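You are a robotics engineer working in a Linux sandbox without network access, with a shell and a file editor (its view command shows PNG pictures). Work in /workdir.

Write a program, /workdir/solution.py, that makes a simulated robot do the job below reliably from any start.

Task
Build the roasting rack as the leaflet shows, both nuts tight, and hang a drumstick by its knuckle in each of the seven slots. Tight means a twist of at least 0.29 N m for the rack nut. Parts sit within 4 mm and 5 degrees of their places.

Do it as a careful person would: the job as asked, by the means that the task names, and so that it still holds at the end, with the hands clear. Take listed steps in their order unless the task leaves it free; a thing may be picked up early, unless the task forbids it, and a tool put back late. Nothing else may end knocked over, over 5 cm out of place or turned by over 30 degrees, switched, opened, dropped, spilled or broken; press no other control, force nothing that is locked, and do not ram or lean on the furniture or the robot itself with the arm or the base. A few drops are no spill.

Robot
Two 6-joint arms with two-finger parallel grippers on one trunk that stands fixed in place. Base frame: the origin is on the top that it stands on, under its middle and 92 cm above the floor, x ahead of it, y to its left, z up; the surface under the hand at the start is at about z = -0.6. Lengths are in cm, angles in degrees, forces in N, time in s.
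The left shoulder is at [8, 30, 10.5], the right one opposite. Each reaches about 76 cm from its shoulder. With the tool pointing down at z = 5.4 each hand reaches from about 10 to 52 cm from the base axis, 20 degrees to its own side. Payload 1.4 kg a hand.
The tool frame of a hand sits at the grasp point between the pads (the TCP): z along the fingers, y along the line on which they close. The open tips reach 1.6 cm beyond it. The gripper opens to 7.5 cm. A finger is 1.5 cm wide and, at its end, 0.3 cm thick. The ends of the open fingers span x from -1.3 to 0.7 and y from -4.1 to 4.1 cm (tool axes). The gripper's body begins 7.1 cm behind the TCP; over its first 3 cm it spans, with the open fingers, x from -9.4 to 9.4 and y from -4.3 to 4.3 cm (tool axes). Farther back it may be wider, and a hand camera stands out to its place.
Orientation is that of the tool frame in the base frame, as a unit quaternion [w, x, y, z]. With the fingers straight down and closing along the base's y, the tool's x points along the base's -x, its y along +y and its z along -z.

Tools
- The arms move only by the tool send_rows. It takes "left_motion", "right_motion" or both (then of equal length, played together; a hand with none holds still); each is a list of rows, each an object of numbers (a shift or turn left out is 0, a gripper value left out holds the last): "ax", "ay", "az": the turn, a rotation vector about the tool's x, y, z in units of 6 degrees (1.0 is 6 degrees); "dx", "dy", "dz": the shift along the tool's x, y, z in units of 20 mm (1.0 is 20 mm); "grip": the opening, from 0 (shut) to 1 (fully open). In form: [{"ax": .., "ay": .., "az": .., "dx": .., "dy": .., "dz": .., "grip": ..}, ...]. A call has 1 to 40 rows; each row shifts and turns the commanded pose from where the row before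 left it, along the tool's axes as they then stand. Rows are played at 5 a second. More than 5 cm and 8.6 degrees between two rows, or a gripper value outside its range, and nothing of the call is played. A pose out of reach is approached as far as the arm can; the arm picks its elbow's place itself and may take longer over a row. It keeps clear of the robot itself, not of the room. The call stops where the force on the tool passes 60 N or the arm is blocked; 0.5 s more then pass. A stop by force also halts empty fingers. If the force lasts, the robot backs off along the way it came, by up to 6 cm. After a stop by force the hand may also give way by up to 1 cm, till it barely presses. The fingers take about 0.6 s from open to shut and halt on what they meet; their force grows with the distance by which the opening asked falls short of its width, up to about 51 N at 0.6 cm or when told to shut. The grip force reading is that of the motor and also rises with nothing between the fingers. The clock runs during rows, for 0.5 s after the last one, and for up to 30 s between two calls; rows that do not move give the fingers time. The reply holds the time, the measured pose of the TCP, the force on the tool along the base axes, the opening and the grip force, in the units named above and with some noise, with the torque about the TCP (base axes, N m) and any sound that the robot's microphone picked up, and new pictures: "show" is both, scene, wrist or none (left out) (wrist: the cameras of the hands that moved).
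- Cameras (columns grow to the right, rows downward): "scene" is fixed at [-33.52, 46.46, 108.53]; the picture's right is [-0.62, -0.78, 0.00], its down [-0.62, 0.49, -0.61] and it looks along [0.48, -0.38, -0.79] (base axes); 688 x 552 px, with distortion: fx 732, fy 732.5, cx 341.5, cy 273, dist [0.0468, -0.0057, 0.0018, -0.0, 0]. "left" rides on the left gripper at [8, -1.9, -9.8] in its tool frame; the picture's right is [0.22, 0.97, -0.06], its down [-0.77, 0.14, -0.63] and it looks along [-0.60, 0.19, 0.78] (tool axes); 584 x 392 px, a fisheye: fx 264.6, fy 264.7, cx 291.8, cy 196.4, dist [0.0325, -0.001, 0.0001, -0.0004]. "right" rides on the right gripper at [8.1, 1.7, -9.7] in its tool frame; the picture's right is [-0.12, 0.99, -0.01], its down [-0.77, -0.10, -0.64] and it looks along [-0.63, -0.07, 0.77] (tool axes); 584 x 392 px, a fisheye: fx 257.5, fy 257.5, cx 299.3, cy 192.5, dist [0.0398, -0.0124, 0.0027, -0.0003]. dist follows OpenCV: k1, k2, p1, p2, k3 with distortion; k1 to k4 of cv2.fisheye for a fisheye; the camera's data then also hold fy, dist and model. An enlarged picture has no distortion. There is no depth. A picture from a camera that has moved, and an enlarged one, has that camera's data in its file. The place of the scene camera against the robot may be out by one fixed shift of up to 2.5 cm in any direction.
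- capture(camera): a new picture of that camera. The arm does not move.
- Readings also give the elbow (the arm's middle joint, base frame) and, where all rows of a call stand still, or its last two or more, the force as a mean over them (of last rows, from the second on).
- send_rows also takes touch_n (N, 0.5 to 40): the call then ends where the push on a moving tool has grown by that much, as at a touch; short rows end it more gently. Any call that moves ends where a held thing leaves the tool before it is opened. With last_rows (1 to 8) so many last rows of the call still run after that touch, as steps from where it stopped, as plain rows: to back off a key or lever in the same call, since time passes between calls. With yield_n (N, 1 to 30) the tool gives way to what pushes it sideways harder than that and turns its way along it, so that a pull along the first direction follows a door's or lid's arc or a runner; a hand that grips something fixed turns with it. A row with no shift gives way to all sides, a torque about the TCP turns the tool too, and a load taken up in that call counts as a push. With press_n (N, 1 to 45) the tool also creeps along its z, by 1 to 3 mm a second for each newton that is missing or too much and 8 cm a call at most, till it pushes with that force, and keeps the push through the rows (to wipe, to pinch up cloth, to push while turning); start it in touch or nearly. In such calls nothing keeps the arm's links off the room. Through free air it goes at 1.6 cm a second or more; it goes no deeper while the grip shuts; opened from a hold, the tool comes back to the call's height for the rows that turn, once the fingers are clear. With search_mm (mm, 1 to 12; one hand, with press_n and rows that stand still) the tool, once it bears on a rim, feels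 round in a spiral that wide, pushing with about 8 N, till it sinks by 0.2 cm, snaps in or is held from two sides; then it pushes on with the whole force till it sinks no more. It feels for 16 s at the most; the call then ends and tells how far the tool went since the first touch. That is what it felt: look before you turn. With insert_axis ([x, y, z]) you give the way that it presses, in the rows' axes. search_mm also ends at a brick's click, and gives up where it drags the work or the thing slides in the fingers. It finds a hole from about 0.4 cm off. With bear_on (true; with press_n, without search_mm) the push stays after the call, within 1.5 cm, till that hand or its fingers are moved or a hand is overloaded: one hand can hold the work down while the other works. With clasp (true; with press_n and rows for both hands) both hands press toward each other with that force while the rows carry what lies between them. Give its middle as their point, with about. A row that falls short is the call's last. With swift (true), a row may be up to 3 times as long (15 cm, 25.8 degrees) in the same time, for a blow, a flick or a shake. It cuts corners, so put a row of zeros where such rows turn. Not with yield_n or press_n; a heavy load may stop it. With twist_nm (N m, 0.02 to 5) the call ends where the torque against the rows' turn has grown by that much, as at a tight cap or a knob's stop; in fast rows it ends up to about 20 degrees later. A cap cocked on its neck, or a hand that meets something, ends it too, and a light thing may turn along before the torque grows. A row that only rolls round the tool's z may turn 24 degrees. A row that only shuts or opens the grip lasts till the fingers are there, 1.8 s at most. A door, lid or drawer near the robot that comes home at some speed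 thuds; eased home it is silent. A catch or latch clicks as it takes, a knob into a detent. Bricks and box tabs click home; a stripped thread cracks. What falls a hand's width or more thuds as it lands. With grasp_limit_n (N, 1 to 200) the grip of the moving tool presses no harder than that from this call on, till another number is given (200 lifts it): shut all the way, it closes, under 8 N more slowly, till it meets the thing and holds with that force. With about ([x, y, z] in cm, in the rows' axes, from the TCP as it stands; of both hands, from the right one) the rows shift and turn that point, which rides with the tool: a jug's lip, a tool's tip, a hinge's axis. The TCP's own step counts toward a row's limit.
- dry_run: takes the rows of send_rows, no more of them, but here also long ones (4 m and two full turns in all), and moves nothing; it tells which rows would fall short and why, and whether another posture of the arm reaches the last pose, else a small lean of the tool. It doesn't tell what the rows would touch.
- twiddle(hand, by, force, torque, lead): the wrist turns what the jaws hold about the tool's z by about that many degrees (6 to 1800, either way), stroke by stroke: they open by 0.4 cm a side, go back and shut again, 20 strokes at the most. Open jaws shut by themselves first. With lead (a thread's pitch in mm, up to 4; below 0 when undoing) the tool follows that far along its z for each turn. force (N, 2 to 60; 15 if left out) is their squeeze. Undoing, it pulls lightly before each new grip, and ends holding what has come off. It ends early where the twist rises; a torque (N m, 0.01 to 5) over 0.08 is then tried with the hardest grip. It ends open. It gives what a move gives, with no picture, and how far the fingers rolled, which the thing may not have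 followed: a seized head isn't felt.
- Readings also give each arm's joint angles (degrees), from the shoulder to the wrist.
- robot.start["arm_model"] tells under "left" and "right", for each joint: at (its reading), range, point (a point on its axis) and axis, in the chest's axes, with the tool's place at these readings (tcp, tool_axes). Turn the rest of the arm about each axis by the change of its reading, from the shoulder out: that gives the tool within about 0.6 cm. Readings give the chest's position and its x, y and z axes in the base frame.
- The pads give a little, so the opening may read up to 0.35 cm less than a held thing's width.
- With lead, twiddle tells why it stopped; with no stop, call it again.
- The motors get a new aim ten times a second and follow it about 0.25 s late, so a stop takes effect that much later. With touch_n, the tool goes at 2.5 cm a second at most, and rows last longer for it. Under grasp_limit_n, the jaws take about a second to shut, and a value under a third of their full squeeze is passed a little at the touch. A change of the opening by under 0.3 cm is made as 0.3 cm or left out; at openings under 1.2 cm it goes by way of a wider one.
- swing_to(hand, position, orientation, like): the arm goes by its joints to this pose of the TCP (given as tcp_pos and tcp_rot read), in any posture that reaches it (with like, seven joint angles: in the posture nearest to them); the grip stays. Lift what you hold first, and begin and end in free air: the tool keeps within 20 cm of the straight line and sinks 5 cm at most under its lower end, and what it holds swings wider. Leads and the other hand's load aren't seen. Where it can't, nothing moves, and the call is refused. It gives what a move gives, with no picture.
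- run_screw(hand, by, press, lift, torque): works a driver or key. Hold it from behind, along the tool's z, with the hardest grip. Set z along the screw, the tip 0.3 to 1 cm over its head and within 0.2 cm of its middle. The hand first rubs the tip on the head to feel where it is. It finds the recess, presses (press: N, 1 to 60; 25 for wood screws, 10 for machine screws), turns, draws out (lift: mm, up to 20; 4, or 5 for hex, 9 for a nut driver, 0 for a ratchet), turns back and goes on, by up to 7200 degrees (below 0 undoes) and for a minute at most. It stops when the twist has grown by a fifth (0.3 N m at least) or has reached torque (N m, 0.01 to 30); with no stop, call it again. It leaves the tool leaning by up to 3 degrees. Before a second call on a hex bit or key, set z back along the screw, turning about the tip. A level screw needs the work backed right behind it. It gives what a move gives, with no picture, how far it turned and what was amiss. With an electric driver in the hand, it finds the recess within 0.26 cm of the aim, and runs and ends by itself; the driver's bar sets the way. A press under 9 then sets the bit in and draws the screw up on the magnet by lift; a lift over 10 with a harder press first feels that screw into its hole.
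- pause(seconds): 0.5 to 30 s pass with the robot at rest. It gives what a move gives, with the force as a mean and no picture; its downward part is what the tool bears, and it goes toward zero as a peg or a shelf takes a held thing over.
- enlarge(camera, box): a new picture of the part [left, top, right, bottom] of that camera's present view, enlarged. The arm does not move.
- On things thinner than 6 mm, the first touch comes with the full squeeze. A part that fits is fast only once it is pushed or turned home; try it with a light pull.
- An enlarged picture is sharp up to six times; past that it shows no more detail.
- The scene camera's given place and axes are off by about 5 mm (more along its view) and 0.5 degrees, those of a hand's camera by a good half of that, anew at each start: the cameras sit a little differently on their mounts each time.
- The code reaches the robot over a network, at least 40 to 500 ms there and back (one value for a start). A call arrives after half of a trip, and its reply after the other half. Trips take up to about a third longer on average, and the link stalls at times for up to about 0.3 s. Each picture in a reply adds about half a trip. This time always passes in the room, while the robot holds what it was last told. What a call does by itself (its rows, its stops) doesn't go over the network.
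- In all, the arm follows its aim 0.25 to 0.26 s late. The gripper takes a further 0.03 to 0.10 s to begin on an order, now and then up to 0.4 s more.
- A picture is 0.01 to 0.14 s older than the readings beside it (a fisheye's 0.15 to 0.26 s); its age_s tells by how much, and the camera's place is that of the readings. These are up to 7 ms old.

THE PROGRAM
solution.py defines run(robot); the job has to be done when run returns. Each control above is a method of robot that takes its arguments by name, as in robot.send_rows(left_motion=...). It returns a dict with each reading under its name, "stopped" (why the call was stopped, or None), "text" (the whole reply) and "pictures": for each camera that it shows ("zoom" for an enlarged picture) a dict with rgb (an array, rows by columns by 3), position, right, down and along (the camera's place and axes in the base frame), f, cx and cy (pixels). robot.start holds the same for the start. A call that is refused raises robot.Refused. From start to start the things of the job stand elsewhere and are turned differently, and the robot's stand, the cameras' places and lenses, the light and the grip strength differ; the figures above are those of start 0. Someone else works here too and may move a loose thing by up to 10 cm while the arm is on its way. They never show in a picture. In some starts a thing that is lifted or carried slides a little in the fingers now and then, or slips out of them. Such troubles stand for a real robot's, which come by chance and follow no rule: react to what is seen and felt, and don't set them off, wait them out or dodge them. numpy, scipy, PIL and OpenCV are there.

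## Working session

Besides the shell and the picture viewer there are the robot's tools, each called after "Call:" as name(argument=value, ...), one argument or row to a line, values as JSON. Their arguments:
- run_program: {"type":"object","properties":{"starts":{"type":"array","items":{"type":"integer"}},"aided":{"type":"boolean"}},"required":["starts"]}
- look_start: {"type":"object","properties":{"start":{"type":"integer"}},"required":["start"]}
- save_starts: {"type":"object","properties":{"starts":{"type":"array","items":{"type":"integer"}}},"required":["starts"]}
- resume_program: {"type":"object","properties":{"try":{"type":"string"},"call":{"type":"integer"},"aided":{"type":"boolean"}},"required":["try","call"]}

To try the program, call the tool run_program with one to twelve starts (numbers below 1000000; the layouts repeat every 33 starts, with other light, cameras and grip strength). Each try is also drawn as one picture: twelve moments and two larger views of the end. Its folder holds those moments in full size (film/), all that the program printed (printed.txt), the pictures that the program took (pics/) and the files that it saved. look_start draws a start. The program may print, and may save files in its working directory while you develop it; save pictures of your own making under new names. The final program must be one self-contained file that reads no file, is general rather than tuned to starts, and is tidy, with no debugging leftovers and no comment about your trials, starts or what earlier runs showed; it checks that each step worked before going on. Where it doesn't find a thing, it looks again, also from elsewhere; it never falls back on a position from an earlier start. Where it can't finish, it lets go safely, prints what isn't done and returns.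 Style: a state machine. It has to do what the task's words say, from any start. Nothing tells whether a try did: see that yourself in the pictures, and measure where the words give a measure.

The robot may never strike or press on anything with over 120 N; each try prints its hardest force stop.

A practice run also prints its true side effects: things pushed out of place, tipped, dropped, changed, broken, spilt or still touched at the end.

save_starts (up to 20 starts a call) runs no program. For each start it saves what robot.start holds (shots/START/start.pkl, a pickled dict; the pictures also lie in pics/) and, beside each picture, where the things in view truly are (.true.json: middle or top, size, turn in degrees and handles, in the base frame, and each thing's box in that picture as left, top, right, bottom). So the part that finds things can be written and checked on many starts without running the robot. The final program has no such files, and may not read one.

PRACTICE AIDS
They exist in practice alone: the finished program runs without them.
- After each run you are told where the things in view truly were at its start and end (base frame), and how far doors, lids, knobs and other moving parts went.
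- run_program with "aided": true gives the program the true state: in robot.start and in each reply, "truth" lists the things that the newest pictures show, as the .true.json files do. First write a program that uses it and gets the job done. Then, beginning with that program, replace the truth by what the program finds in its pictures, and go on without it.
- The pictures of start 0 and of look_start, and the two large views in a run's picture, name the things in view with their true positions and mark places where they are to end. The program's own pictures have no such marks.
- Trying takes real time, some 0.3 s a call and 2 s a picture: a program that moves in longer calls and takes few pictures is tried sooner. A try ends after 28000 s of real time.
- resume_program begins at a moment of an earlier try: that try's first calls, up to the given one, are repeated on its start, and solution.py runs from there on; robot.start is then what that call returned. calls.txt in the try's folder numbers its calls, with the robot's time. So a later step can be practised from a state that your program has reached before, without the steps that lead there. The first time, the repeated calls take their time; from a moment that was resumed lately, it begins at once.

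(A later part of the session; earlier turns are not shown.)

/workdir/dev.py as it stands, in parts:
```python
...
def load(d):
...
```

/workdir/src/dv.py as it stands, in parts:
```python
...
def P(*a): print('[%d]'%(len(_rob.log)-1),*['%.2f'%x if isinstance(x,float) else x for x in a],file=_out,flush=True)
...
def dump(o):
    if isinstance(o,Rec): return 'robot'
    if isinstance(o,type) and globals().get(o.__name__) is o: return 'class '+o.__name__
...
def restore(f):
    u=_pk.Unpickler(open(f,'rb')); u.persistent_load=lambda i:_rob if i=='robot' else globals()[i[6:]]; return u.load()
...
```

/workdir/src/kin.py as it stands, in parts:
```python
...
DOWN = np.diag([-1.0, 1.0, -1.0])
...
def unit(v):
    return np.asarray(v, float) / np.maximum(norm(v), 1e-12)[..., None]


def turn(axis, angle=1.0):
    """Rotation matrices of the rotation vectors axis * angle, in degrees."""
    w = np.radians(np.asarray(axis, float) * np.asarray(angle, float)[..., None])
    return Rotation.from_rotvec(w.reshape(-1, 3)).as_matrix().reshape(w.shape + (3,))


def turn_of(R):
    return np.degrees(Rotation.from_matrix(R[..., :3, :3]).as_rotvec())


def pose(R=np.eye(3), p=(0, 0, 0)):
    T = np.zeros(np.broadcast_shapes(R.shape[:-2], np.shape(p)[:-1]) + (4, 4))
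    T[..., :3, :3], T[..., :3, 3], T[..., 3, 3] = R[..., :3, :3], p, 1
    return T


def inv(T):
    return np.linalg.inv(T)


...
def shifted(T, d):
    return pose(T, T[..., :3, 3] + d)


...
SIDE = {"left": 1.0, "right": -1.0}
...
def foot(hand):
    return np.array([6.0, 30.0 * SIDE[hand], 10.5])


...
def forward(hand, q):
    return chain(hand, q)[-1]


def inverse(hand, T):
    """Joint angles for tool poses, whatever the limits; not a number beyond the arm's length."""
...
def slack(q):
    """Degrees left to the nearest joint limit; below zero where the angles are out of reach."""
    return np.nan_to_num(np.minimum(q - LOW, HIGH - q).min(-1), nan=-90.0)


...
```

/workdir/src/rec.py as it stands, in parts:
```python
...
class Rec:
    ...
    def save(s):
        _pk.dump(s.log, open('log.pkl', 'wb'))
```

```bash
cd /workdir && cat src/e13.py; cat b.sh dev.py mont.py; ls runs/020_start0 | head -80; cat runs/020_start0/out.txt | head -60
```

```text
def hang(J,d,slot):
    room,s,rail=J.room,J.scale,J.rail; x,side=slot
    def spot(out,up): return rail.at(x,side*(1.7+out),up+KNUCKLE_MIDDLE)[:3,3]
    K=d.at(0,0,KNUCKLE_MIDDLE)[:3,3]; best=None
    for a in room.arms:
        yaw,lean=combinations(heading(d.T[:3,2])+np.array([0,180]),range(-20,41,10)); picks=leaning(yaw,lean,K,tip_depth(1.05*s,lean))
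        cp=np.minimum(*[room.comfort(a,shifted(picks,Z*u),4.2*s,[d]) for u in (0,5)])
        y2,l2=combinations(heading(rail.T[:3,1])+np.arange(0,360,15),range(0,46,5))
        cg=np.min([room.comfort(a,leaning(y2,l2,spot(o,u),.8),3.6*s,[d]) for o,u in ((0,.5),(0,4),(5,1.4))],0)
        m=np.minimum(cp[:,None],cg)-abs(lean[:,None])/150-abs(l2-15)/200-.1*abs(np.sin(np.radians(y2-heading(rail.T[:3,1]))))
        i,j=np.unravel_index(m.argmax(),m.shape)
        if best is None or m[i,j]>best[0]: best=m[i,j],a,picks[i],y2[j],l2[j],lean[i]
    m,a,pk,yaw,lean,l1=best; P('plan',slot,a.hand,m,l1,yaw,lean)
    pl=Plan.__new__(Plan); pl.arm=a; pl.grasp=inv(d.T)@pk
    for k in range(3):
        try:
            J.pick(pl,d); T=a.tool(); t=np.radians(np.arange(6,61,6)); ax=unit(d.T[:3,2]*(1,1,0))
            a.follow(shifted(T,9*(np.outer(np.cos(t)-1,ax)+np.outer(np.sin(t),Z))),give=60); a.glance()
            a.slide(shifted(a.tool(a.aim),5*Z),give=60); P(a.q); break
        except Trouble as t: P(t); a.load=None; a.slide(shifted(a.tool(),2*Z))
    def look(fresh=False):
        if fresh: a.hold=inv(a.tool())@dangle(a.tool(),a.hold)
        d.T=a.tool()@a.hold
        v=[a.glance(),a.look(d.at(0,0,-1)[:3,3],4)]; J.check_hold(a,v); P('held',a.opening,'tilt',turn_of(inv(dangle(a.tool(),a.hold))@d.T),apply(a.hold,Z*.6)); return v
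    look(True); a.wait(10); look()
    def tgt(out,up):
        T=leaning(yaw,lean,spot(out,up),.8); return shifted(T,spot(out,up)-apply(T@a.hold,Z*KNUCKLE_MIDDLE*s))
    def see(f=False):
        v=look(f); J.track(rail,v,BUILT['rail'],spot(0,0)); P('neck',apply(inv(rail.T),d.at(0,0,-1.2)[:3,3])/s-(x,0,0),a.force)
    J.travel(a,a.nearest(tgt(5,1.4)[None])[0]); see(True)
    a.slide(tgt(2.3,1.3),.7); a.creep(tgt(2.3,1.3)); see()
    a.creep(tgt(2.3,1.3)); a.slide(tgt(0,1.3),.4); a.creep(tgt(0,1.3),tries=2); see()
    low=(TIP-apply(a.hold,Z*.6)[2])*math.cos(math.radians(lean))+PAD_HALF*math.sin(math.radians(lean))-KNUCKLE_MIDDLE+.05
    a.slide(tgt(0,low),.3); see()
    a.grip(3.6*s,4.5); a.load=None; a.slide(tgt(0,4),.7); d.T=rail.at(x,side*1.7,0)
    J.track(d,[a.look(d.points(),2)],(.15,.15,.1,2,2,0),spot(0,0)); P('hung',apply(inv(rail.T),d.T[:3,3])/s-(x,0,0))

def run(robot):
    global _rob
    _rob=robot=Rec(robot)
    try:
        J=restore('/workdir/runs/013_start0/ck_rail_40.pkl')
        for p in J.room.parts: p.outline=OUTLINES[p.kind]
        D=sorted(J.room.all('drumstick'),key=lambda p:(p.T[1,3]>0,p.T[0,3]))
        for d,k in zip((4,5,0,1,6,2,3),range(7)):
            try: hang(J,D[d],SLOTS[k]); checkpoint('d%d'%k,J)
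            except Trouble as t:
                P(t)
                for a in J.room.arms:
                    if a.load: a.load=None; a.glance(); a.slide(shifted(a.tool(),4*Z),give=40)
        for a in J.room.arms: J.park(a)
    except Exception: P(_tb.format_exc())
    finally: robot.save()
#!/bin/bash
cd /workdir; for f in kin cam fit find arm room plan job rec dv $1; do [ -f src/$f.py ] && cat src/$f.py; done > solution.py; python -c "import ast;ast.parse(open('/workdir/solution.py').read())"
import pickle,glob,json,numpy as np,cv2,os,time
from PIL import Image
from mont import mont
np.set_printoptions(precision=2,suppress=True,linewidth=200)
def load(d):
    L=pickle.load(open(d+'/log.pkl','rb'))
    fs={}
    for f in sorted(glob.glob(d+'/pics/*.png'),key=lambda f:int(os.path.basename(f).split('_')[0])):
        fs.setdefault(os.path.basename(f)[:-4].split('_')[1],[]).append(f)
    for n,k,r in L:
        for c,p in r['pictures'].items():
            if fs.get(c):
                p['file']=fs[c].pop(0); p['rgb']=np.array(Image.open(p['file']).convert('RGB'))
    return L
def unp(d,g):
    c,V,W=pickle.load(open(d+'/cal.pkl','rb'))[:3]
    def mk(k,x): o=g[k].__new__(g[k]); o.__dict__=dict(dict(doubt=.03,cache={}),**x); return o
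    return mk('Calibration',c),[mk('View',v) for v in V],[mk('View',v) for v in W]
def draw(im,v,P,c=(0,255,0),closed=False):
    cv2.polylines(im,[np.clip(v.project(P)*16,-1e6,1e6).astype(np.int32).reshape(-1,1,2)],closed,c,1,cv2.LINE_AA,4)

def overlay(g,v,kind,T,s,im=None,c=(0,255,0)):
    im=v.rgb.copy() if im is None else im
    for e in g['visible_edges'](g['OUTLINES'][kind] if isinstance(kind,str) else kind,T,s,v)[0]: draw(im,v,g['apply'](T,np.array([e[0]*.75+e[1]*.25,e[0]*.25+e[1]*.75])),c)
    return im
def src(*n): return ''.join(open('src/%s.py'%x).read() for x in n)
import sys
from PIL import Image,ImageDraw
def mont(files,out='/tmp/m.png',cols=3,scale=1.0):
    ims=[Image.open(f).convert('RGB') if isinstance(f,str) else Image.fromarray(f) for f in files]
    ims=[i.resize((int(i.width*scale),int(i.height*scale)),Image.LANCZOS) for i in ims]
    w=max(i.width for i in ims);h=max(i.height for i in ims)
    W=Image.new('RGB',(w*min(cols,len(ims)),h*((len(ims)+cols-1)//cols)))
    for k,i in enumerate(ims):
        W.paste(i,(w*(k%cols),h*(k//cols)))
        if isinstance(files[k],str): ImageDraw.Draw(W).text((w*(k%cols)+3,h*(k//cols)+3),files[k].replace('runs/','').replace('/pics',''),fill=(255,255,0))
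    W.save(out)
if __name__=='__main__':
    mont(sys.argv[3:],cols=int(sys.argv[1]),scale=float(sys.argv[2]))
calls.txt
film
film.png
fit001.jpg
fit002.jpg
fit003.jpg
fit004.jpg
fit005.jpg
fit006.jpg
fit007.jpg
fit008.jpg
fit009.jpg
fit010.jpg
fit011.jpg
fit012.jpg
fit013.jpg
fit014.jpg
fit015.jpg
fit016.jpg
fit017.jpg
fit018.jpg
fit019.jpg
fit020.jpg
fit021.jpg
fit022.jpg
fit023.jpg
fit024.jpg
fit025.jpg
fit026.jpg
fit027.jpg
fit028.jpg
fit029.jpg
fit030.jpg
fit031.jpg
fit032.jpg
fit033.jpg
fit034.jpg
fit035.jpg
fit036.jpg
fit037.jpg
fit038.jpg
fit039.jpg
fit040.jpg
fit041.jpg
fit042.jpg
fit043.jpg
fit044.jpg
fit045.jpg
fit046.jpg
fit047.jpg
fit048.jpg
fit049.jpg
fit050.jpg
fit051.jpg
fit052.jpg
fit053.jpg
fit054.jpg
fit055.jpg
fit056.jpg
fit057.jpg
fit058.jpg
fit059.jpg
fit060.jpg
fit061.jpg
fit062.jpg
fit063.jpg
fit064.jpg
fit065.jpg
fit066.jpg
fit067.jpg
fit068.jpg
fit069.jpg
fit070.jpg
fit071.jpg
fit072.jpg
fit073.jpg
fit074.jpg
fit075.jpg
fit076.jpg
fit077.jpg
[0] plan (-8.7, -1) left 0.61 30 333.73 20
[4]   fit1 ['drumstick'] [18.85 24.29  2.02] d [-0.01  0.02  0.06] [ 0.22 -0.05  0.14] sup 0.86 0.40 72 L
[8] miss [ 0.02 -0.02  0.06] [-1.5  0.4 -0.4] 4.07 sag [-0.14 -0.09 -0.14 -0.18  0.24  0.12]
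[9] open 2.23 [0.18 0.32 0.08]
[11]   fit2 ['drumstick'] [18.77 24.37  1.95] d [-0.13  0.08 -0.01] [ 0.79 -0.04  0.73] sup 0.67 0.32 61 -
[11] hold [-0.02  0.02 -0.05] [-0.85  0.4  -0.56]
[14] [  1.28 -35.93 122.23  87.37 -19.71 -92.57]
[16]   fit3 ['drumstick'] [19.48 28.62 14.09] d [-0.1  -0.   -0.23] [ 0.39 17.16  0.21] sup 0.81 0.41 105 LL
[16]   fit4 ['drumstick'] [19.54 28.34 13.83] d [0.24 0.02 0.12] [ 1.21 12.23 -0.01] sup 0.23 0.12 146 LL
[16]   fit5 ['drumstick'] [19.5  28.5  14.07] d [-0.11  0.01 -0.2 ] [ 0.01 21.66 -0.03] sup 0.58 0.28 129 LL
[16]   fit6 ['drumstick'] [19.47 28.62 14.11] d [-0.11 -0.01 -0.25] [0.43 5.48 0.2 ] sup 0.81 0.42 103 LL
[16]   fit7 ['drumstick'] [19.49 28.58 14.07] d [-0.13 -0.   -0.2 ] [  0.45 -17.29   0.08] sup 0.79 0.41 105 LL
[16] held 2.23 tilt [-0.3  17.48 -0.37] [-0.22  0.02  0.68]
[19]   fit8 ['drumstick'] [19.38 28.64 14.25] d [ 0.11  0.03 -0.07] [-0.01 -0.57  0.07] sup 0.82 0.42 105 LL
[19]   fit9 ['drumstick'] [19.4  28.36 14.06] d [0.32 0.02 0.19] [ 0.29  8.12 -0.1 ] sup 0.23 0.12 132 LL
[19]   fit10 ['drumstick'] [19.41 28.56 14.21] d [ 0.11  0.05 -0.08] [ 0.15 23.47 -0.19] sup 0.63 0.31 125 LL
[19]   fit11 ['drumstick'] [19.39 28.61 14.22] d [ 0.1   0.03 -0.11] [ 0.16  4.93 -0.11] sup 0.82 0.42 105 LL
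[19]   fit12 ['drumstick'] [19.39 28.58 14.21] d [ 0.07  0.03 -0.08] [  0.14 -17.83  -0.13] sup 0.82 0.41 105 LL
[19] held 2.23 tilt [-0.26 16.8  -0.42] [-0.1   0.05  0.61]
[20] stopped in row 17 (left hand): the held thing left the tool; the commanded pose is now the measured one
[22] plan (-2.9, -1) left 0.11 -20 348.73 15
[26]   fit13 ['drumstick'] [24.34 33.69  2.  ] d [-0.05 -0.03  0.03] [-0.03 -0.    0.3 ] sup 0.87 0.45 60 L
[28] miss [0.04 0.03 0.01] [ 0.9  1.5 -0.4] 4.10 sag [-0.11 -0.14 -0.11 -0.25  0.24  0.03]
[29] open 2.18 [ 0.07  0.38 -0.34]
[31]   fit14 ['drumstick'] [24.36 33.64  2.02] d [ 0.02 -0.05  0.  ] [0.15 0.19 0.06] sup 0.94 0.49 52 L
[31] hold [ 0.13 -0.    0.14] [-0.31  0.31  0.3 ]
[34] [ 30.85 -18.88 119.44  81.95 -18.28  79.37]
[36]   fit15 ['drumstick'] [25.92 29.91 13.71] d [ 0.19 -0.01  0.17] [-0.76 21.08 -0.1 ] sup 0.49 0.23 134 LL
[36]   fit16 ['drumstick'] [25.61 30.63 13.75] d [0.14 0.01 0.11] [0.25 7.84 0.31] sup 0.16 0.09 75 LL
[36]   fit17 ['drumstick'] [25.6  30.52 13.75] d [0.1  0.   0.04] [-2.78 -4.14 -1.76] sup 0.23 0.11 61 LL
[36]   fit18 ['drumstick'] [25.82 30.13 13.84] d [-0.1   0.01 -0.01] [-0.07 16.03  0.22] sup 0.69 0.37 122 LL
[36]   fit19 ['drumstick'] [25.81 30.13 13.82] d [-0.12  0.01  0.01] [-0.05 -6.8   0.16] sup 0.68 0.37 122 LL
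[36] held 2.20 tilt [ 0.05 28.2  -0.17] [-0.02  0.01  0.97]
[39]   fit20 ['drumstick'] [25.8  30.13 13.97] d [-0.    0.03  0.05] [-0.03 -0.35 -0.29] sup 0.74 0.38 131 LL
[39]   fit21 ['drumstick'] [25.69 30.59 13.9 ] d [ 0.16 -0.03  0.17] [ 1.07 10.34  1.14] sup 0.19 0.09 73 LL
[39]   fit22 ['drumstick'] [25.6  30.5  13.95] d [0.11 0.02 0.06] [-2.55 -4.04 -1.59] sup 0.22 0.10 59 LL
[39]   fit23 ['drumstick'] [25.81 30.11 14.02] d [-0.09  0.03  0.02] [-0.1  15.61 -0.15] sup 0.73 0.38 131 LL
[39]   fit24 ['drumstick'] [25.81 30.12 14.01] d [-0.1   0.03  0.04] [-0.06 -7.22  0.09] sup 0.72 0.38 127 LL
[39] held 2.20 tilt [ 0.11 27.84  0.12] [-0.03  0.04  1.02]
[43]   fit25 ['drumstick'] [12.78  6.59 15.13] d [ 0.17 -0.02 -0.16] [-0.17 -6.    0.02] sup 0.73 0.38 127 LL
[43]   fit26 ['drumstick'] [13.05  6.57 14.97] d [0.14 0.   0.08] [-1.02 17.29 -0.1 ] sup 0.26 0.12 142 LL
[43]   fit27 ['drumstick'] [12.77  6.59 15.14] d [ 0.18 -0.02 -0.17] [-0.17  5.87  0.01] sup 0.74 0.38 127 LL
[43]   fit28 ['drumstick'] [12.81  6.58 15.12] d [ 0.14 -0.02 -0.15] [ -0.18 -17.82   0.03] sup 0.72 0.38 127 LL
[43]   fit29 ['drumstick'] [12.63  6.57 15.29] d [-0.25 -0.03 -0.17] [ 1.61 -5.71 -1.63] sup 0.24 0.13 86 LL
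[43] held 2.20 tilt [ 0.17 -6.13  0.02] [0.12 0.03 0.85]
[43]   fit30 ['rail'] [19.64  3.73 13.9 ] d [-0.33  0.01 -0.02] [ 0.04 -1.04 -0.08] sup 0.74 0.37 144 LL
[43] neck [-0.47 -6.74  0.19] [-0.7  1.7 -1.8]
[50]   fit31 ['drumstick'] [15.74  6.34 15.14] d [ 0.03  0.   -0.1 ] [ 0.02  0.04 -0.2 ] sup 0.75 0.42 130 LL
[50]   fit32 ['drumstick'] [15.81  6.36 15.06] d [ 0.14  0.02 -0.05] [-0.46 18.96 -0.04] sup 0.26 0.13 145 LL
[50]   fit33 ['drumstick'] [15.75  6.34 15.13] d [ 0.04  0.   -0.1 ] [-0.13  5.77 -0.19] sup 0.76 0.42 130 LL
[50]   fit34 ['drumstick'] [15.78  6.34 15.12] d [ 0.02  0.   -0.08] [ -0.17 -18.03  -0.2 ] sup 0.76 0.42 130 LL
[50]   fit35 ['drumstick'] [15.62  6.32 15.3 ] d [-0.23 -0.03 -0.11] [  0.64 -11.86  -0.74] sup 0.29 0.14 99 LL
[50] held 2.20 tilt [ 0.1  -6.26  0.21] [0.15 0.03 0.75]
[50]   fit36 ['rail'] [19.98  3.7  13.86] d [ 0.35 -0.03 -0.01] [ 0.13  0.67 -0.18] sup 0.77 0.41 142 LL
[50] neck [-0.05 -4.07  0.13] [-0.1 -1.4 -1.8]
[56]   fit37 ['drumstick'] [18.15  6.35 15.26] d [-0.06 -0.01  0.04] [0.08 0.67 0.04] sup 0.68 0.36 125 LL
[56]   fit38 ['drumstick'] [18.33  6.29 15.27] d [-0.07  0.    0.03] [ 2.86 14.66  0.74] sup 0.26 0.15 131 LL
[56]   fit39 ['drumstick'] [18.15  6.35 15.25] d [-0.06 -0.01  0.03] [-0.05  6.31  0.06] sup 0.68 0.36 125 LL
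[56]   fit40 ['drumstick'] [18.16  6.35 15.24] d [-0.07 -0.01  0.05] [  0.02 -17.49   0.07] sup 0.66 0.36 125 LL
[56]   fit41 ['drumstick'] [17.86  6.35 15.53] d [-0.16 -0.04 -0.08] [ 2.15 -9.32 -2.46] sup 0.33 0.14 92 LL
```

```bash
cd /workdir && python -c "
from dev import *
L=pickle.load(open('runs/020_start0/log.pkl','rb'))
for i in list(range(57,72))+[77,78,79,80]:
    n,k,r=L[i]
    if n=='enlarge': continue
    m=[x for x in k if 'motion' in x][0]
    rows=k[m]
    print(i,n,m,len(rows),{a:b for a,b in k.items() if 'motion' not in a}, np.round(np.sum([[x[c] for c in ('dx','dy','dz','ax','ay','az')] for x in rows],0),2), [x.get('grip') for x in rows if 'grip' in x])
    h=m.split('_')[0]
    print('    ',r['clock'],r[h+'_tcp_pos'],r[h+'_wrist_force'],r[h+'_opening'],r[h+'_joint angles'],r['stopped'])
print(L[69][2]['text'])
print(L[69][1])
"; sed -n 60,80p runs/020_start0/out.txt
```

```text
57 send_rows left_motion 4 {'swift': False, 'grasp_limit_n': 4.5} [ 0.06  0.15  0.31  0.07 -0.06 -0.07] []
     435.9 [18.21, 6.57, 15.54] [0.8, -1.5, 1.2] 2.2 [62.2, -4.1, 0.0, 100.6, 73.5, 100.6, 47.2] None
60 send_rows left_motion 1 {'swift': False, 'grasp_limit_n': 4.5} [ 0.  0.  0. -0.  0. -0.] [0.4660034305317325]
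     438.4 [18.22, 6.65, 15.6] [0.0, 0.3, -1.1] 3.49 [62.1, -4.5, 0.0, 100.8, 73.3, 100.5, 47.2] None
61 send_rows left_motion 6 {'swift': False, 'grasp_limit_n': 4.5} [-0.56 -0.05 -1.66 -0.09  0.04  0.04] []
     440.2 [18.42, 6.51, 19.02] [-1.2, 1.0, -2.4] 3.49 [61.9, -2.6, 0.0, 91.2, 81.1, 100.7, 47.3] None
64 send_rows right_motion 1 {'swift': False, 'grasp_limit_n': 200} [ 0.  0.  0.  0. -0.  0.] [0.5436706689536879]
     442.1 [26.72, -30.13, 28.16] [0.0, 0.4, -0.5] 4.18 [-0.4, -19.9, 0.0, 84.6, 85.5, 89.9, 0.0] None
65 send_rows left_motion 9 {'swift': False, 'grasp_limit_n': 4.5} [-4.15 12.34 -4.29 -0.87 -2.7  -2.06] []
     444.4 [26.69, 30.13, 28.17] [-0.1, -1.1, -2.2] 3.49 [0.0, -20.2, 0.0, 84.8, 85.3, 90.4, 0.0] None
66 send_rows right_motion 12 {'swift': False, 'grasp_limit_n': 200} [ 6.73  5.2   9.33 -3.02  4.45 -9.94] []
     447.3 [17.0, -25.94, 7.94] [0.9, -0.3, 1.1] 4.18 [27.5, -28.4, 0.0, 135.7, 70.6, 87.8, -28.8] None
69 send_rows right_motion 7 {'swift': False, 'grasp_limit_n': 200} [ 0.12  0.07  2.44 -0.09  0.02 -0.05] []
     448.5 [16.97, -25.88, 7.83] [0.4, -0.4, -0.2] 4.18 [27.8, -28.4, 0.0, 136.0, 70.4, 87.8, -28.8] None
70 send_rows right_motion 1 {'swift': False, 'grasp_limit_n': 200} [-0.01  0.    0.   -0.02 -0.01 -0.06] []
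     449.3 [17.0, -25.83, 7.82] [1.2, -0.7, 1.2] 4.18 [28.0, -28.3, 0.0, 136.0, 70.3, 87.8, -28.8] None
71 send_rows right_motion 1 {'swift': False, 'grasp_limit_n': 200} [ 0.04  0.11  0.26 -0.08  0.08 -0.32] []
     450.1 [16.89, -25.79, 7.59] [1.7, -0.7, 1.1] 4.18 [28.3, -28.3, 0.0, 136.5, 70.0, 87.4, -29.9] None
77 send_rows right_motion 11 {'swift': False, 'grasp_limit_n': 4.5} [-3.04 -0.17 -6.71  0.15 -0.11  0.62] []
     456.9 [18.64, -24.84, 16.66] [0.1, -0.4, -1.8] 0.0 [27.5, -22.7, 0.0, 112.6, 87.3, 87.4, -27.5] None
79 send_rows right_motion 5 {'swift': False, 'grasp_limit_n': 4.5} [-0.25  0.04 -2.66  0.52 -1.81 -0.07] []
     458.0 [18.73, -24.79, 16.77] [-0.3, -0.9, -0.3] 0.0 [27.5, -22.4, 0.0, 112.1, 87.4, 87.4, -27.5] None
clock: 448.5
left_tcp_pos: [26.69, 30.13, 28.17]
left_tcp_rot: [0.259, -0.001, 0.966, 0.003]
left_wrist_force: [0.0, -0.8, -1.9]
left_ft_torque: [0.03, -0.02, 0.01]
left_opening: 3.49
left_finger_force: 0.0
left_joint angles: [0.0, -20.2, 0.0, 84.8, 85.3, 90.4, 0.0]
left_elbow: [-1.11, 29.98, 35.28]
right_tcp_pos: [16.97, -25.88, 7.83]
right_tcp_rot: [0.017, -0.475, 0.88, 0.019]
right_wrist_force: [0.4, -0.4, -0.2]
right_ft_torque: [-0.02, 0.03, 0.02]
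right_opening: 4.18
right_finger_force: 0.1
right_joint angles: [27.8, -28.4, 0.0, 136.0, 70.4, 87.8, -28.8]
right_elbow: [-3.31, -34.88, 33.71]
right hand out of reach, approached as far as the arm can: row 1 (row 1: the arm would meet the robot's body; short by 0.8 cm and 1.0 degrees)
right joints allow a turn about the tool's z of: [0.0, -70.0]
chest position: [0.0, 0.01, 10.5]
chest axes: [[1.0, 0.0, 0.0], [0.0, 1.0, 0.0], [0.0, 0.0, 1.0]]
{'swift': False, 'grasp_limit_n': 200, 'right_motion': [{'ax': -0.0023837858878743984, 'ay': -0.0826056081837617, 'az': -0.0801866293647867, 'dx': 0.005795505142510038, 'dy': 0.04187929798668755, 'dz': 0.4004358371415444}, {'ax': -0.004817173669757711, 'ay': -0.00919903374476847, 'az': -0.007290260168541858, 'dx': 0.007041510702306297, 'dy': 0.0016628437883809966, 'dz': 0.3293111549614869}, {'ax': -0.030713067359570273, 'ay': 0.035050085086523075, 'az': -0.004790267793149898, 'dx': 0.022841078626624878, 'dy': 0.008625583824629857, 'dz': 0.3516652117084469}, {'ax': -0.052485709663250966, 'ay': 0.10825110719766438, 'az': 0.06099627339507385, 'dx': 0.058977642232674654, 'dy': 0.01909787867057311, 'dz': 0.38136091089769364}, {'ax': -0.0006971065679443345, 'ay': -0.009047267452831877, 'az': -0.0073480275590471315, 'dx': 0.009375761326444909, 'dy': -0.0007178507654899136, 'dz': 0.32737423703097246}, {'ax': -0.0007200599953971401, 'ay': -0.009009095563386074, 'az': -0.007346243524650774, 'dx': 0.009892529603160227, 'dy': -0.0006253849050192883, 'dz': 0.32715882135640095}, {'ax': -0.0007464667686642633, 'ay': -0.008965073144161072, 'az': -0.007344074509798656, 'dx': 0.010421321840754949, 'dy': -0.0005246307836230812, 'dz': 0.32692657247935464}]}
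[56]   fit41 ['drumstick'] [17.86  6.35 15.53] d [-0.16 -0.04 -0.08] [ 2.15 -9.32 -2.46] sup 0.33 0.14 92 LL
[56] held 2.20 tilt [ 0.05 -5.69 -0.05] [0.09 0.01 0.8 ]
[56]   fit42 ['rail'] [20.06  3.73 13.85] d [ 0.09  0.04 -0.01] [-0.19  0.28 -0.17] sup 0.83 0.47 153 LL
[56] neck [ 0.12 -1.69  0.25] [ 0.  -0.2 -0.4]
[59]   fit43 ['drumstick'] [18.37  6.45 14.21] d [-0.02  0.    0.02] [-0.04 -0.08 -0.17] sup 0.77 0.41 124 LL
[59]   fit44 ['drumstick'] [18.5   6.35 14.16] d [ 0.06 -0.04  0.08] [ 2.02 13.27  0.44] sup 0.27 0.13 127 LL
[59]   fit45 ['drumstick'] [18.35  6.45 14.22] d [-0.   -0.    0.01] [-0.09  6.54 -0.15] sup 0.74 0.41 124 LL
[59]   fit46 ['drumstick'] [18.37  6.45 14.21] d [-0.02  0.01  0.01] [  0.01 -17.23  -0.04] sup 0.77 0.41 123 LL
[59]   fit47 ['drumstick'] [18.11  6.43 14.49] d [-0.18 -0.03 -0.12] [ 2.13 -8.85 -2.27] sup 0.32 0.16 93 LL
[59] held 2.20 tilt [ 0.07 -5.46  0.16] [0.08 0.01 0.81]
[59]   fit48 ['rail'] [20.17  3.71 13.82] d [ 0.11 -0.03 -0.01] [0.07 0.64 0.16] sup 0.82 0.46 143 LL
[59] neck [ 0.   -1.57 -0.8 ] [ 0.8 -1.5  1.2]
[63]   fit49 ['drumstick'] [18.09  6.62 13.77] d [-0.24  0.19 -0.07] [ 0.04  1.58 -0.  ] sup 0.15 0.09 72 L
[63] the drumstick is not where it was
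[63] plan (2.9, -1) right 0.89 0 48.46 15
[68]   fit50 ['drumstick'] [ 16.46 -25.88   2.05] d [0.05 0.03 0.04] [ 0.3  -0.16 -0.23] sup 0.87 0.41 61 L
[73] miss [-0.49 -0.8  -5.55] [ 0.2 -0.6  1.3] 4.18 sag [ 1.    1.    1.   -1.    0.34  1.  ]
[74] open 0.00 [ 0.67 -0.35  0.66]
[76]   fit51 ['drumstick'] [ 16.45 -25.88   2.06] d [-0.04  0.01  0.  ] [0.01 0.09 0.47] sup 0.94 0.43 50 L
[76] hold [0.7  0.65 5.32] [-0.48  0.71 -3.35]
[79] [ 27.53 -22.34 112.06  87.52   2.64  27.49]
```

```bash
cd /workdir && python mont.py 1 1.0 runs/020_start0/fit043.jpg runs/020_start0/fit049.jpg; ls runs/020_start0/film
```

```text
00_356s.png
01_378s.png
02_378s.png
03_398s.png
04_421s.png
05_444s.png
06_444s.png
07_468s.png
08_501s.png
09_533s.png
10_533s.png
11_556s.png
```

View /tmp/m.png

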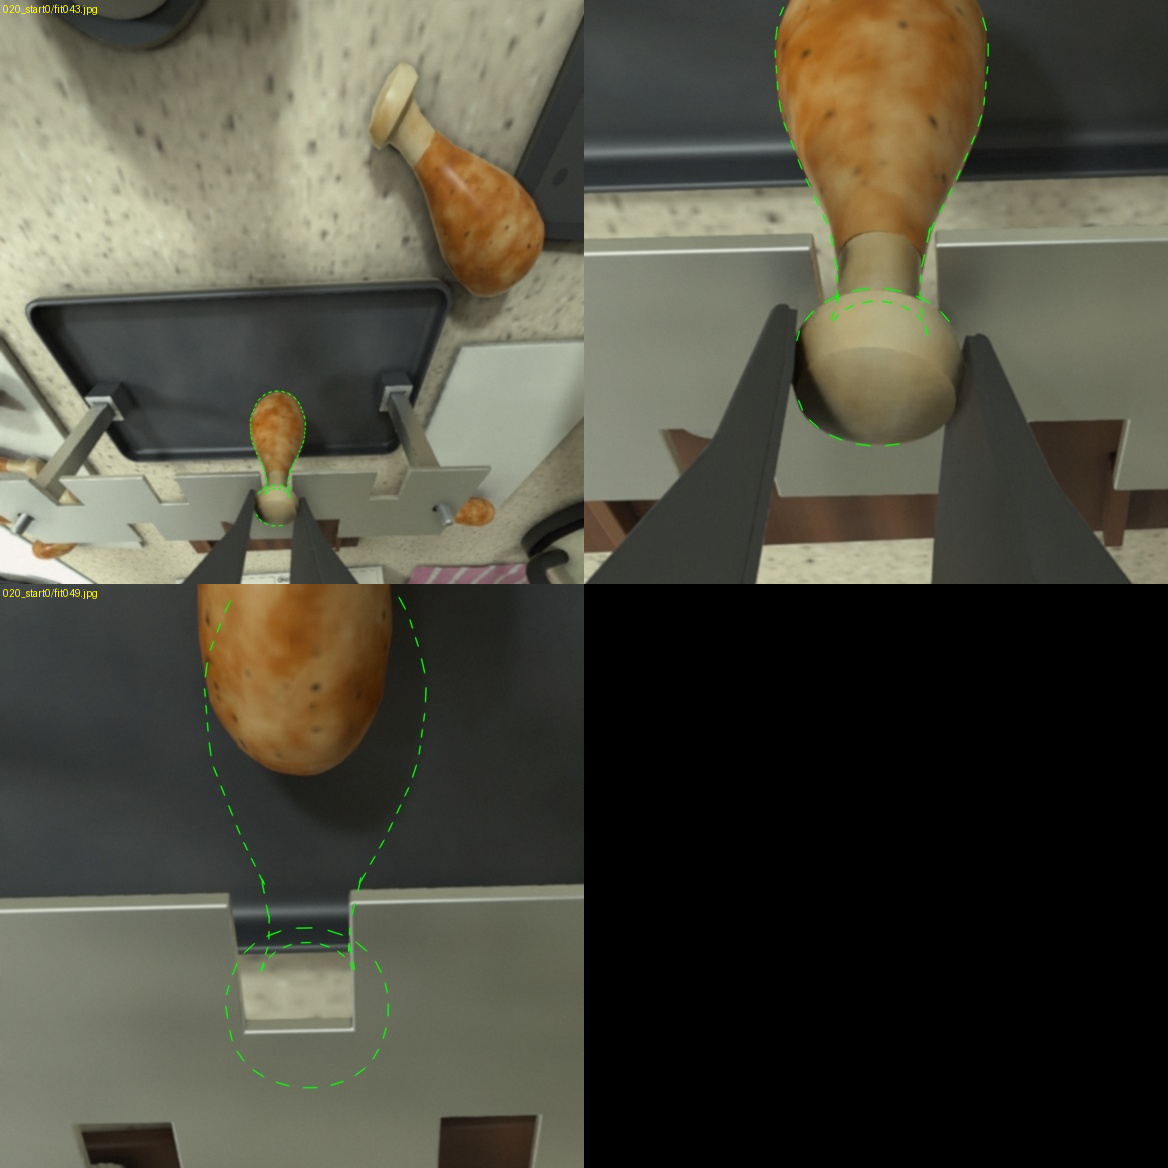

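```bash
cd /workdir && ls runs/020_start0/pics | head -50 | tr '\n' ' '; python mont.py 3 0.8 $(ls runs/020_start0/pics/*zoom.png | sed -n '2p;4p;6p;11p;13p;15p;19p;21p;23p'); grep -h -A14 '"drumstick' shots/0/pics/*left.true.json | head -40 | tr -d ' \n'
```

```text
356_zoom.json 356_zoom.png 359_zoom.json 359_zoom.png 360_zoom.json 360_zoom.png 366_zoom.json 366_zoom.png 367_zoom.json 367_zoom.png 369_zoom.json 369_zoom.png 371_zoom.json 371_zoom.png 372_zoom.json 372_zoom.png 375_zoom.json 375_zoom.png 376_zoom.json 376_zoom.png 378_zoom.json 378_zoom.png 382_zoom.json 382_zoom.png 383_zoom.json 383_zoom.png 388_zoom.json 388_zoom.png 389_zoom.json 389_zoom.png 391_zoom.json 391_zoom.png 393_zoom.json 393_zoom.png 394_zoom.json 394_zoom.png 396_zoom.json 396_zoom.png 397_zoom.json 397_zoom.png 401_zoom.json 401_zoom.png 402_zoom.json 402_zoom.png 408_zoom.json 408_zoom.png 409_zoom.json 409_zoom.png 414_zoom.json 414_zoom.png 
```

View /tmp/m.png

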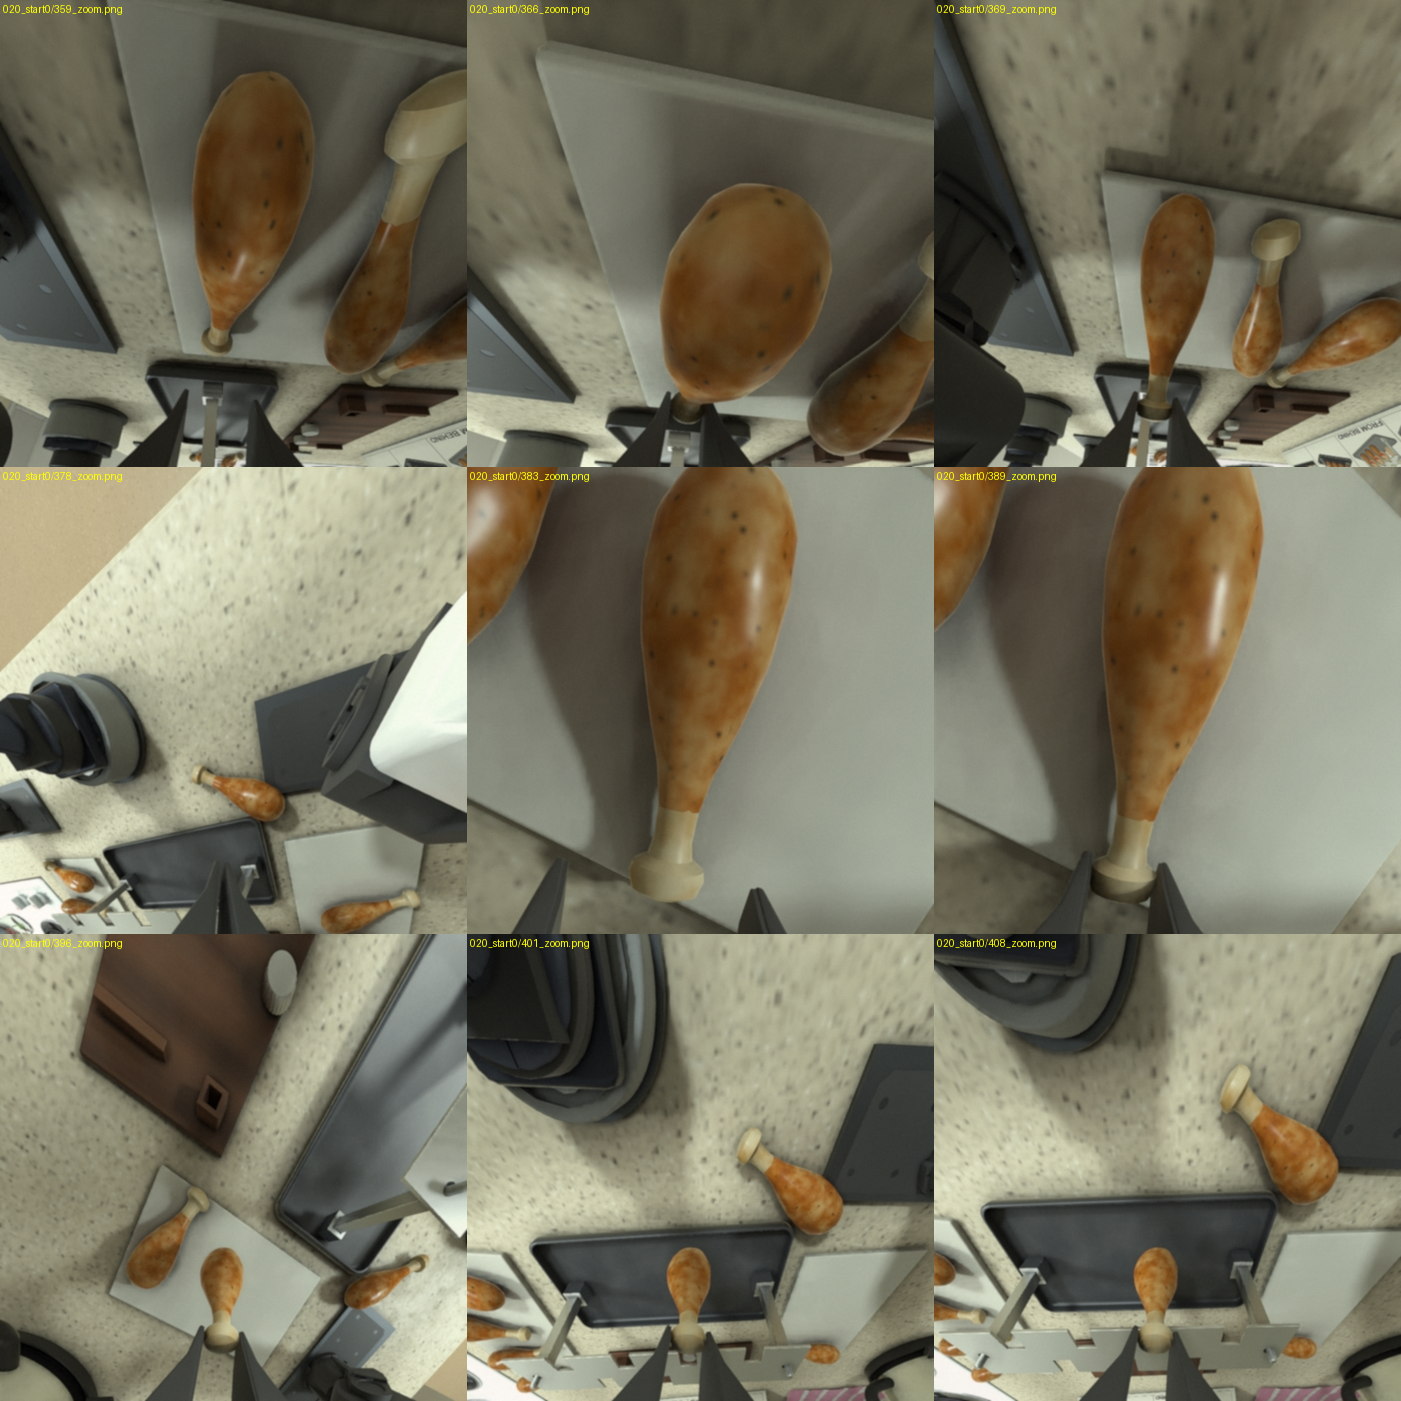

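```bash
cd /workdir && python -c "
from dev import *
L=pickle.load(open('runs/020_start0/log.pkl','rb'))
import re
for i,(n,k,r) in enumerate(L):
    t=[l for l in r.get('text','').split('\n') if not re.match(r'(clock|left_|right_|chest|\w+ joints allow|picture|.*\.png)',l)]
    if t and n!='enlarge': print(i,t)
print([k for k in L[60][2].keys()])
"; python mont.py 2 1.0 runs/020_start0/film/04_421s.png runs/020_start0/film/05_444s.png $(ls runs/020_start0/pics/*zoom.png | sed -n '28p;29p')
```

```text
0 ['1.11 times; it has an f, cx and cy of its own']
20 ['stopped in row 17 (left hand): the held thing left the tool; the commanded pose is now the measured one']
66 ["right hand out of reach, approached as far as the arm can: row 11 (row 11: the arm would meet the robot's body; short by 0.9 cm and 2.0 degrees)"]
69 ["right hand out of reach, approached as far as the arm can: row 1 (row 1: the arm would meet the robot's body; short by 0.8 cm and 1.0 degrees)"]
77 ['right hand out of reach, approached as far as the arm can: row 6 (row 6: joint 4 at its end (1 is at the shoulder); short by 0.9 cm and 0.0 degrees)']
79 ['right hand out of reach, approached as far as the arm can: row 1 (row 1: joint 4 at its end (1 is at the shoulder); short by 0.8 cm and 0.0 degrees)']
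136 ['heard: thud']
['stopped', 'text', 'clock', 'left_tcp_pos', 'left_tcp_rot', 'left_wrist_force', 'left_mean force', 'left_ft_torque', 'left_opening', 'left_finger_force', 'left_joint angles', 'left_elbow', 'right_tcp_pos', 'right_tcp_rot', 'right_wrist_force', 'right_mean force', 'right_ft_torque', 'right_opening', 'right_finger_force', 'right_joint angles', 'right_elbow', "left joints allow a turn about the tool's z of", 'chest position', 'chest axes', 'pictures', 'wall']
```

View /tmp/m.png

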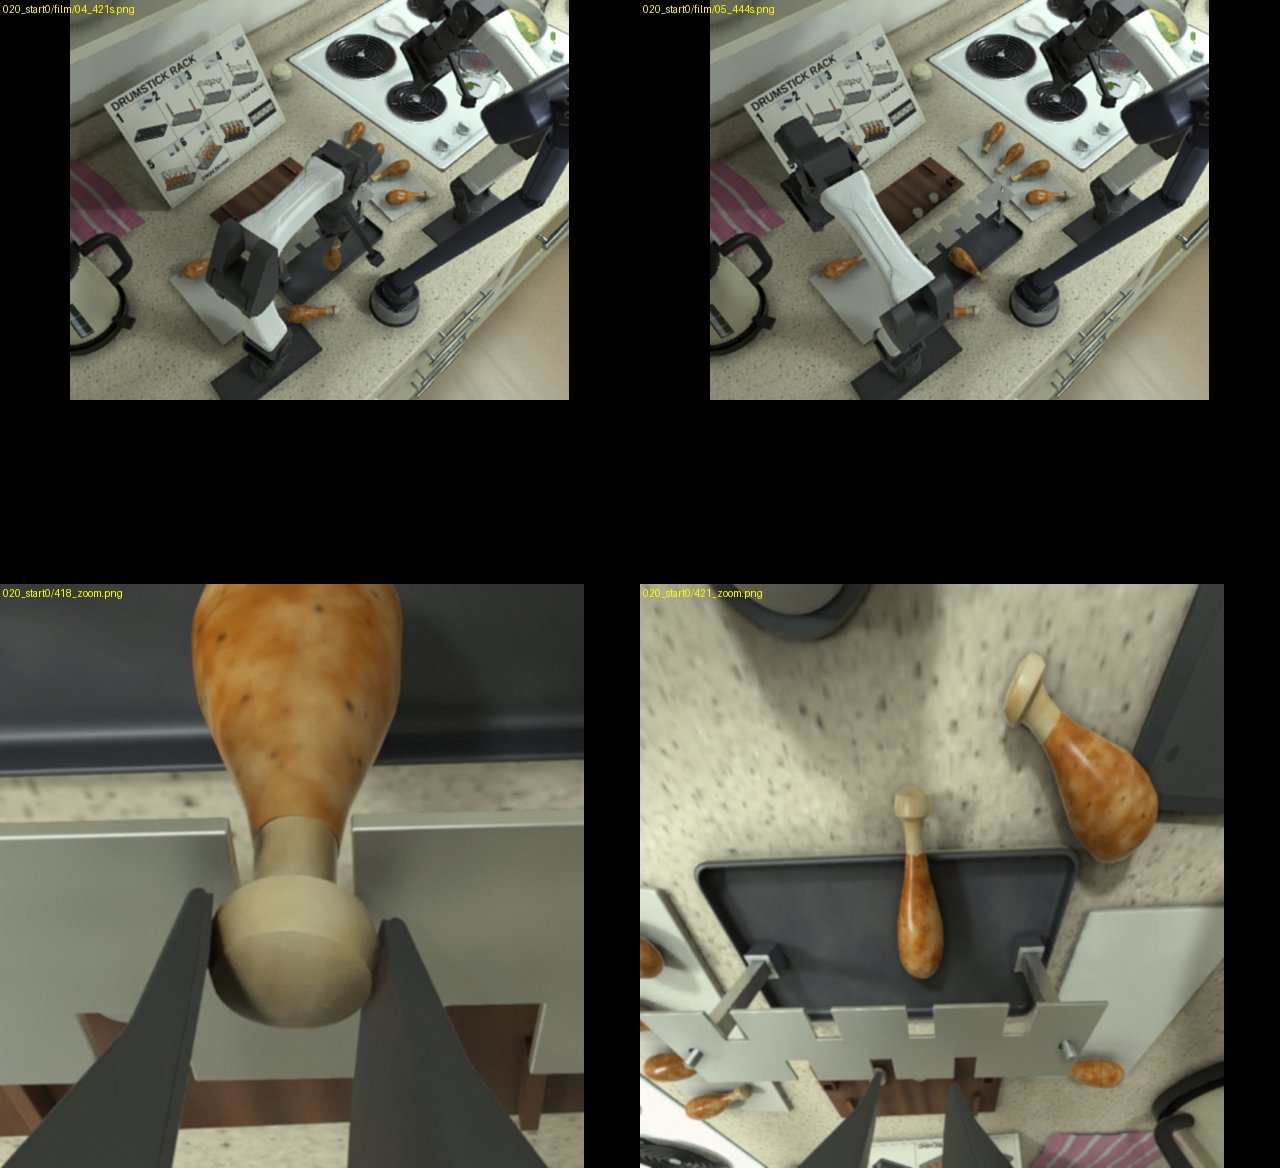

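```bash
cd /workdir
cat > src/e14.py <<'E'

def run(robot):
    global _rob
    _rob=robot=Rec(robot)
    try:
        room,V=restore('/workdir/runs/009_start0/ck_survey_49.pkl'); rng=np.random.default_rng(1); D=[]
        for n in range(260):
            a=room.arms[n%2]
            while True:
                az=rng.uniform(-110,60)*SIDE[a.hand]; r=rng.uniform(3,16)
                p=foot(a.hand)*(1,1,0)+turn(Z,az)@X*r+Z*rng.uniform(1,22)
                if n%5==4: p=np.array([rng.uniform(-3,8),rng.uniform(-8,8),rng.uniform(1,22)])
                T=pose(turn(np.r_[rng.normal(0,14,2),0])@turn(Z,rng.uniform(0,360))@DOWN,p); q=inverse(a.hand,T)
                q0=inverse(a.hand,shifted(T,(14*X+4*Z) if n%5==4 else 16*unit((p-foot(a.hand))*(1,1,0))))
                if slack(q)>-15 and slack(q0)>0: break
            path=np.vstack([np.linspace(a.sent,q0,13),np.linspace(q0,q,29)[1:]]); poses=forward(a.hand,path); st=inv(poses[:-1])@poses[1:]
            rows=[dict(zip(("ax","ay","az","dx","dy","dz"),map(float,r))) for r in np.c_[turn_of(st)/6,st[:,:3,3]/2]]
            rows[0]['grip']=.56
            try: r=robot.dry_run(**{a.hand+'_motion':rows}); D.append((a.hand,path,r['text']))
            except robot.Refused as e: P(e)
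        _pk.dump((D,room.arms[0].calibration.mount),open('dry.pkl','wb'))
    except Exception: P(_tb.format_exc())
    finally: robot.save()
E
./b.sh e14
```

```text
(no output)
```

Call:
resume_program(
  try="009_start0",
  call=49,
)

```text
start 0: the program ran to its end; ended at 133 s after 260 calls; force stops 0; side effects: none; picture: runs/021_start0/film.png
truly, at the start (base frame, cm): drip tray middle [19.9, 4.0, 0.8], turned -86.0 degrees; rack post middle [35.7, 14.2, 7.4], turned 99.0 degrees; rack post middle [40.1, -5.6, 7.4], turned 109.0 degrees; slotted rail middle [44.0, 5.9, 1.4], turned 98.0 degrees; chicken drumstick middle [19.0, 28.9, 1.7], turned -3.0 degrees; chicken drumstick middle [26.0, 29.9, 1.7], turned -157.0 degrees; chicken drumstick middle [33.1, 27.6, 1.7], turned -6.0 degrees; chicken drumstick middle [18.7, -21.8, 1.8], turned -28.0 degrees; chicken drumstick middle [27.4, -24.1, 1.8], turned 166.0 degrees; chicken drumstick middle [34.1, -22.9, 1.8], turned -168.0 degrees; chicken drumstick middle [42.5, -24.4, 1.8], turned -156.0 degrees; rack nut middle [35.1, 6.3, 1.0], turned -66.0 degrees; rack nut middle [36.4, 0.5, 1.0], turned 43.0 degrees; long chicken board middle [31.5, -22.6, -0.2], turned -93.0 degrees; short chicken board middle [26.0, 28.3, -0.3], turned -86.0 degrees; front left burner knob middle [26.5, -43.4, 0.1], turned to 0.0 degrees (shut 0.0, open 180.0)
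truly, at the end (base frame, cm): drip tray middle [19.9, 4.0, 0.8], turned -86.0 degrees; rack post middle [35.7, 14.2, 7.4], turned 99.0 degrees; rack post middle [40.1, -5.6, 7.4], turned 109.0 degrees; slotted rail middle [44.0, 5.9, 1.4], turned 98.0 degrees; chicken drumstick middle [19.0, 28.9, 1.7], turned -3.0 degrees; chicken drumstick middle [26.0, 29.9, 1.7], turned -157.0 degrees; chicken drumstick middle [33.1, 27.6, 1.7], turned -6.0 degrees; chicken drumstick middle [18.7, -21.8, 1.8], turned -28.0 degrees; chicken drumstick middle [27.4, -24.1, 1.8], turned 166.0 degrees; chicken drumstick middle [34.1, -22.9, 1.8], turned -168.0 degrees; chicken drumstick middle [42.5, -24.4, 1.8], turned -156.0 degrees; rack nut middle [35.1, 6.3, 1.0], turned -66.0 degrees; rack nut middle [36.4, 0.5, 1.0], turned 43.0 degrees; short chicken board middle [26.0, 28.3, -0.3], turned -86.0 degrees; long chicken board middle [31.5, -22.6, -0.2], turned -93.0 degrees; kettle lid middle [39.6, 53.9, 20.8], turned to -0.0 degrees (shut 0.0, open 82.0)
truly, parts that move: front left burner knob turns from 0 (shut) to 180 (open) degrees: 0 at the start, 0 to 0 on the way, 0 at the end; kettle lid turns from 0 (shut) to 82 (open) degrees: -0 at the start, -0 to -0 on the way, -0 at the end
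```

```bash
cd /workdir && python -c "
from dev import *
D,M=pickle.load(open('runs/021_start0/dry.pkl','rb'))
for h,p,t in D[:7]: print(repr(t[:420]))
import re,collections
print(collections.Counter(re.sub(r'[0-9.]+','#',m) for h,p,t in D for m in re.findall(r'row \d+: ([^;]*);',t)))
"
```

```text
'left hand would fall short: row 14, 16, 18, 21, 24, 26, 29, 32, 35, 38 (row 14: joint 4 at its end (1 is at the shoulder); short by 0.7 cm and 0.0 degrees; no clear posture reaches the last pose from here)'
'every row is in reach'
"left hand would fall short: row 12 (row 12: the arm would meet the robot's body; short by 0.7 cm and 1.0 degrees; another posture of the arm reaches the last pose)"
'right hand would fall short: row 16, 17, 18, 19, 20, 21, 22, 23, 24, 25, 26, 27, 28, 29, 30, 31, 32, 33, 34, 35, 36, 37, 38, 39, 40 (row 16: joint 4 at its end (1 is at the shoulder); short by 0.6 cm and 0.0 degrees; no clear posture reaches the last pose from here)'
'every row is in reach'
"right hand would fall short: row 38, 39, 40 (row 38: the arm would meet the robot's body; short by 0.4 cm and 0.0 degrees; no clear posture reaches the last pose from here; it does with the tool turned by [-18.0, -24.0, 1.0] degrees about the base axes)"
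"left hand would fall short: row 29, 30, 31, 32, 33, 34, 35, 36, 37, 38, 39, 40 (row 29: the arm would meet the robot's body; short by 1.7 cm and 8.0 degrees; no clear posture reaches the last pose from here)"
Counter({"the arm would meet the robot's body": 119, 'joint # at its end (# is at the shoulder)': 46})
```

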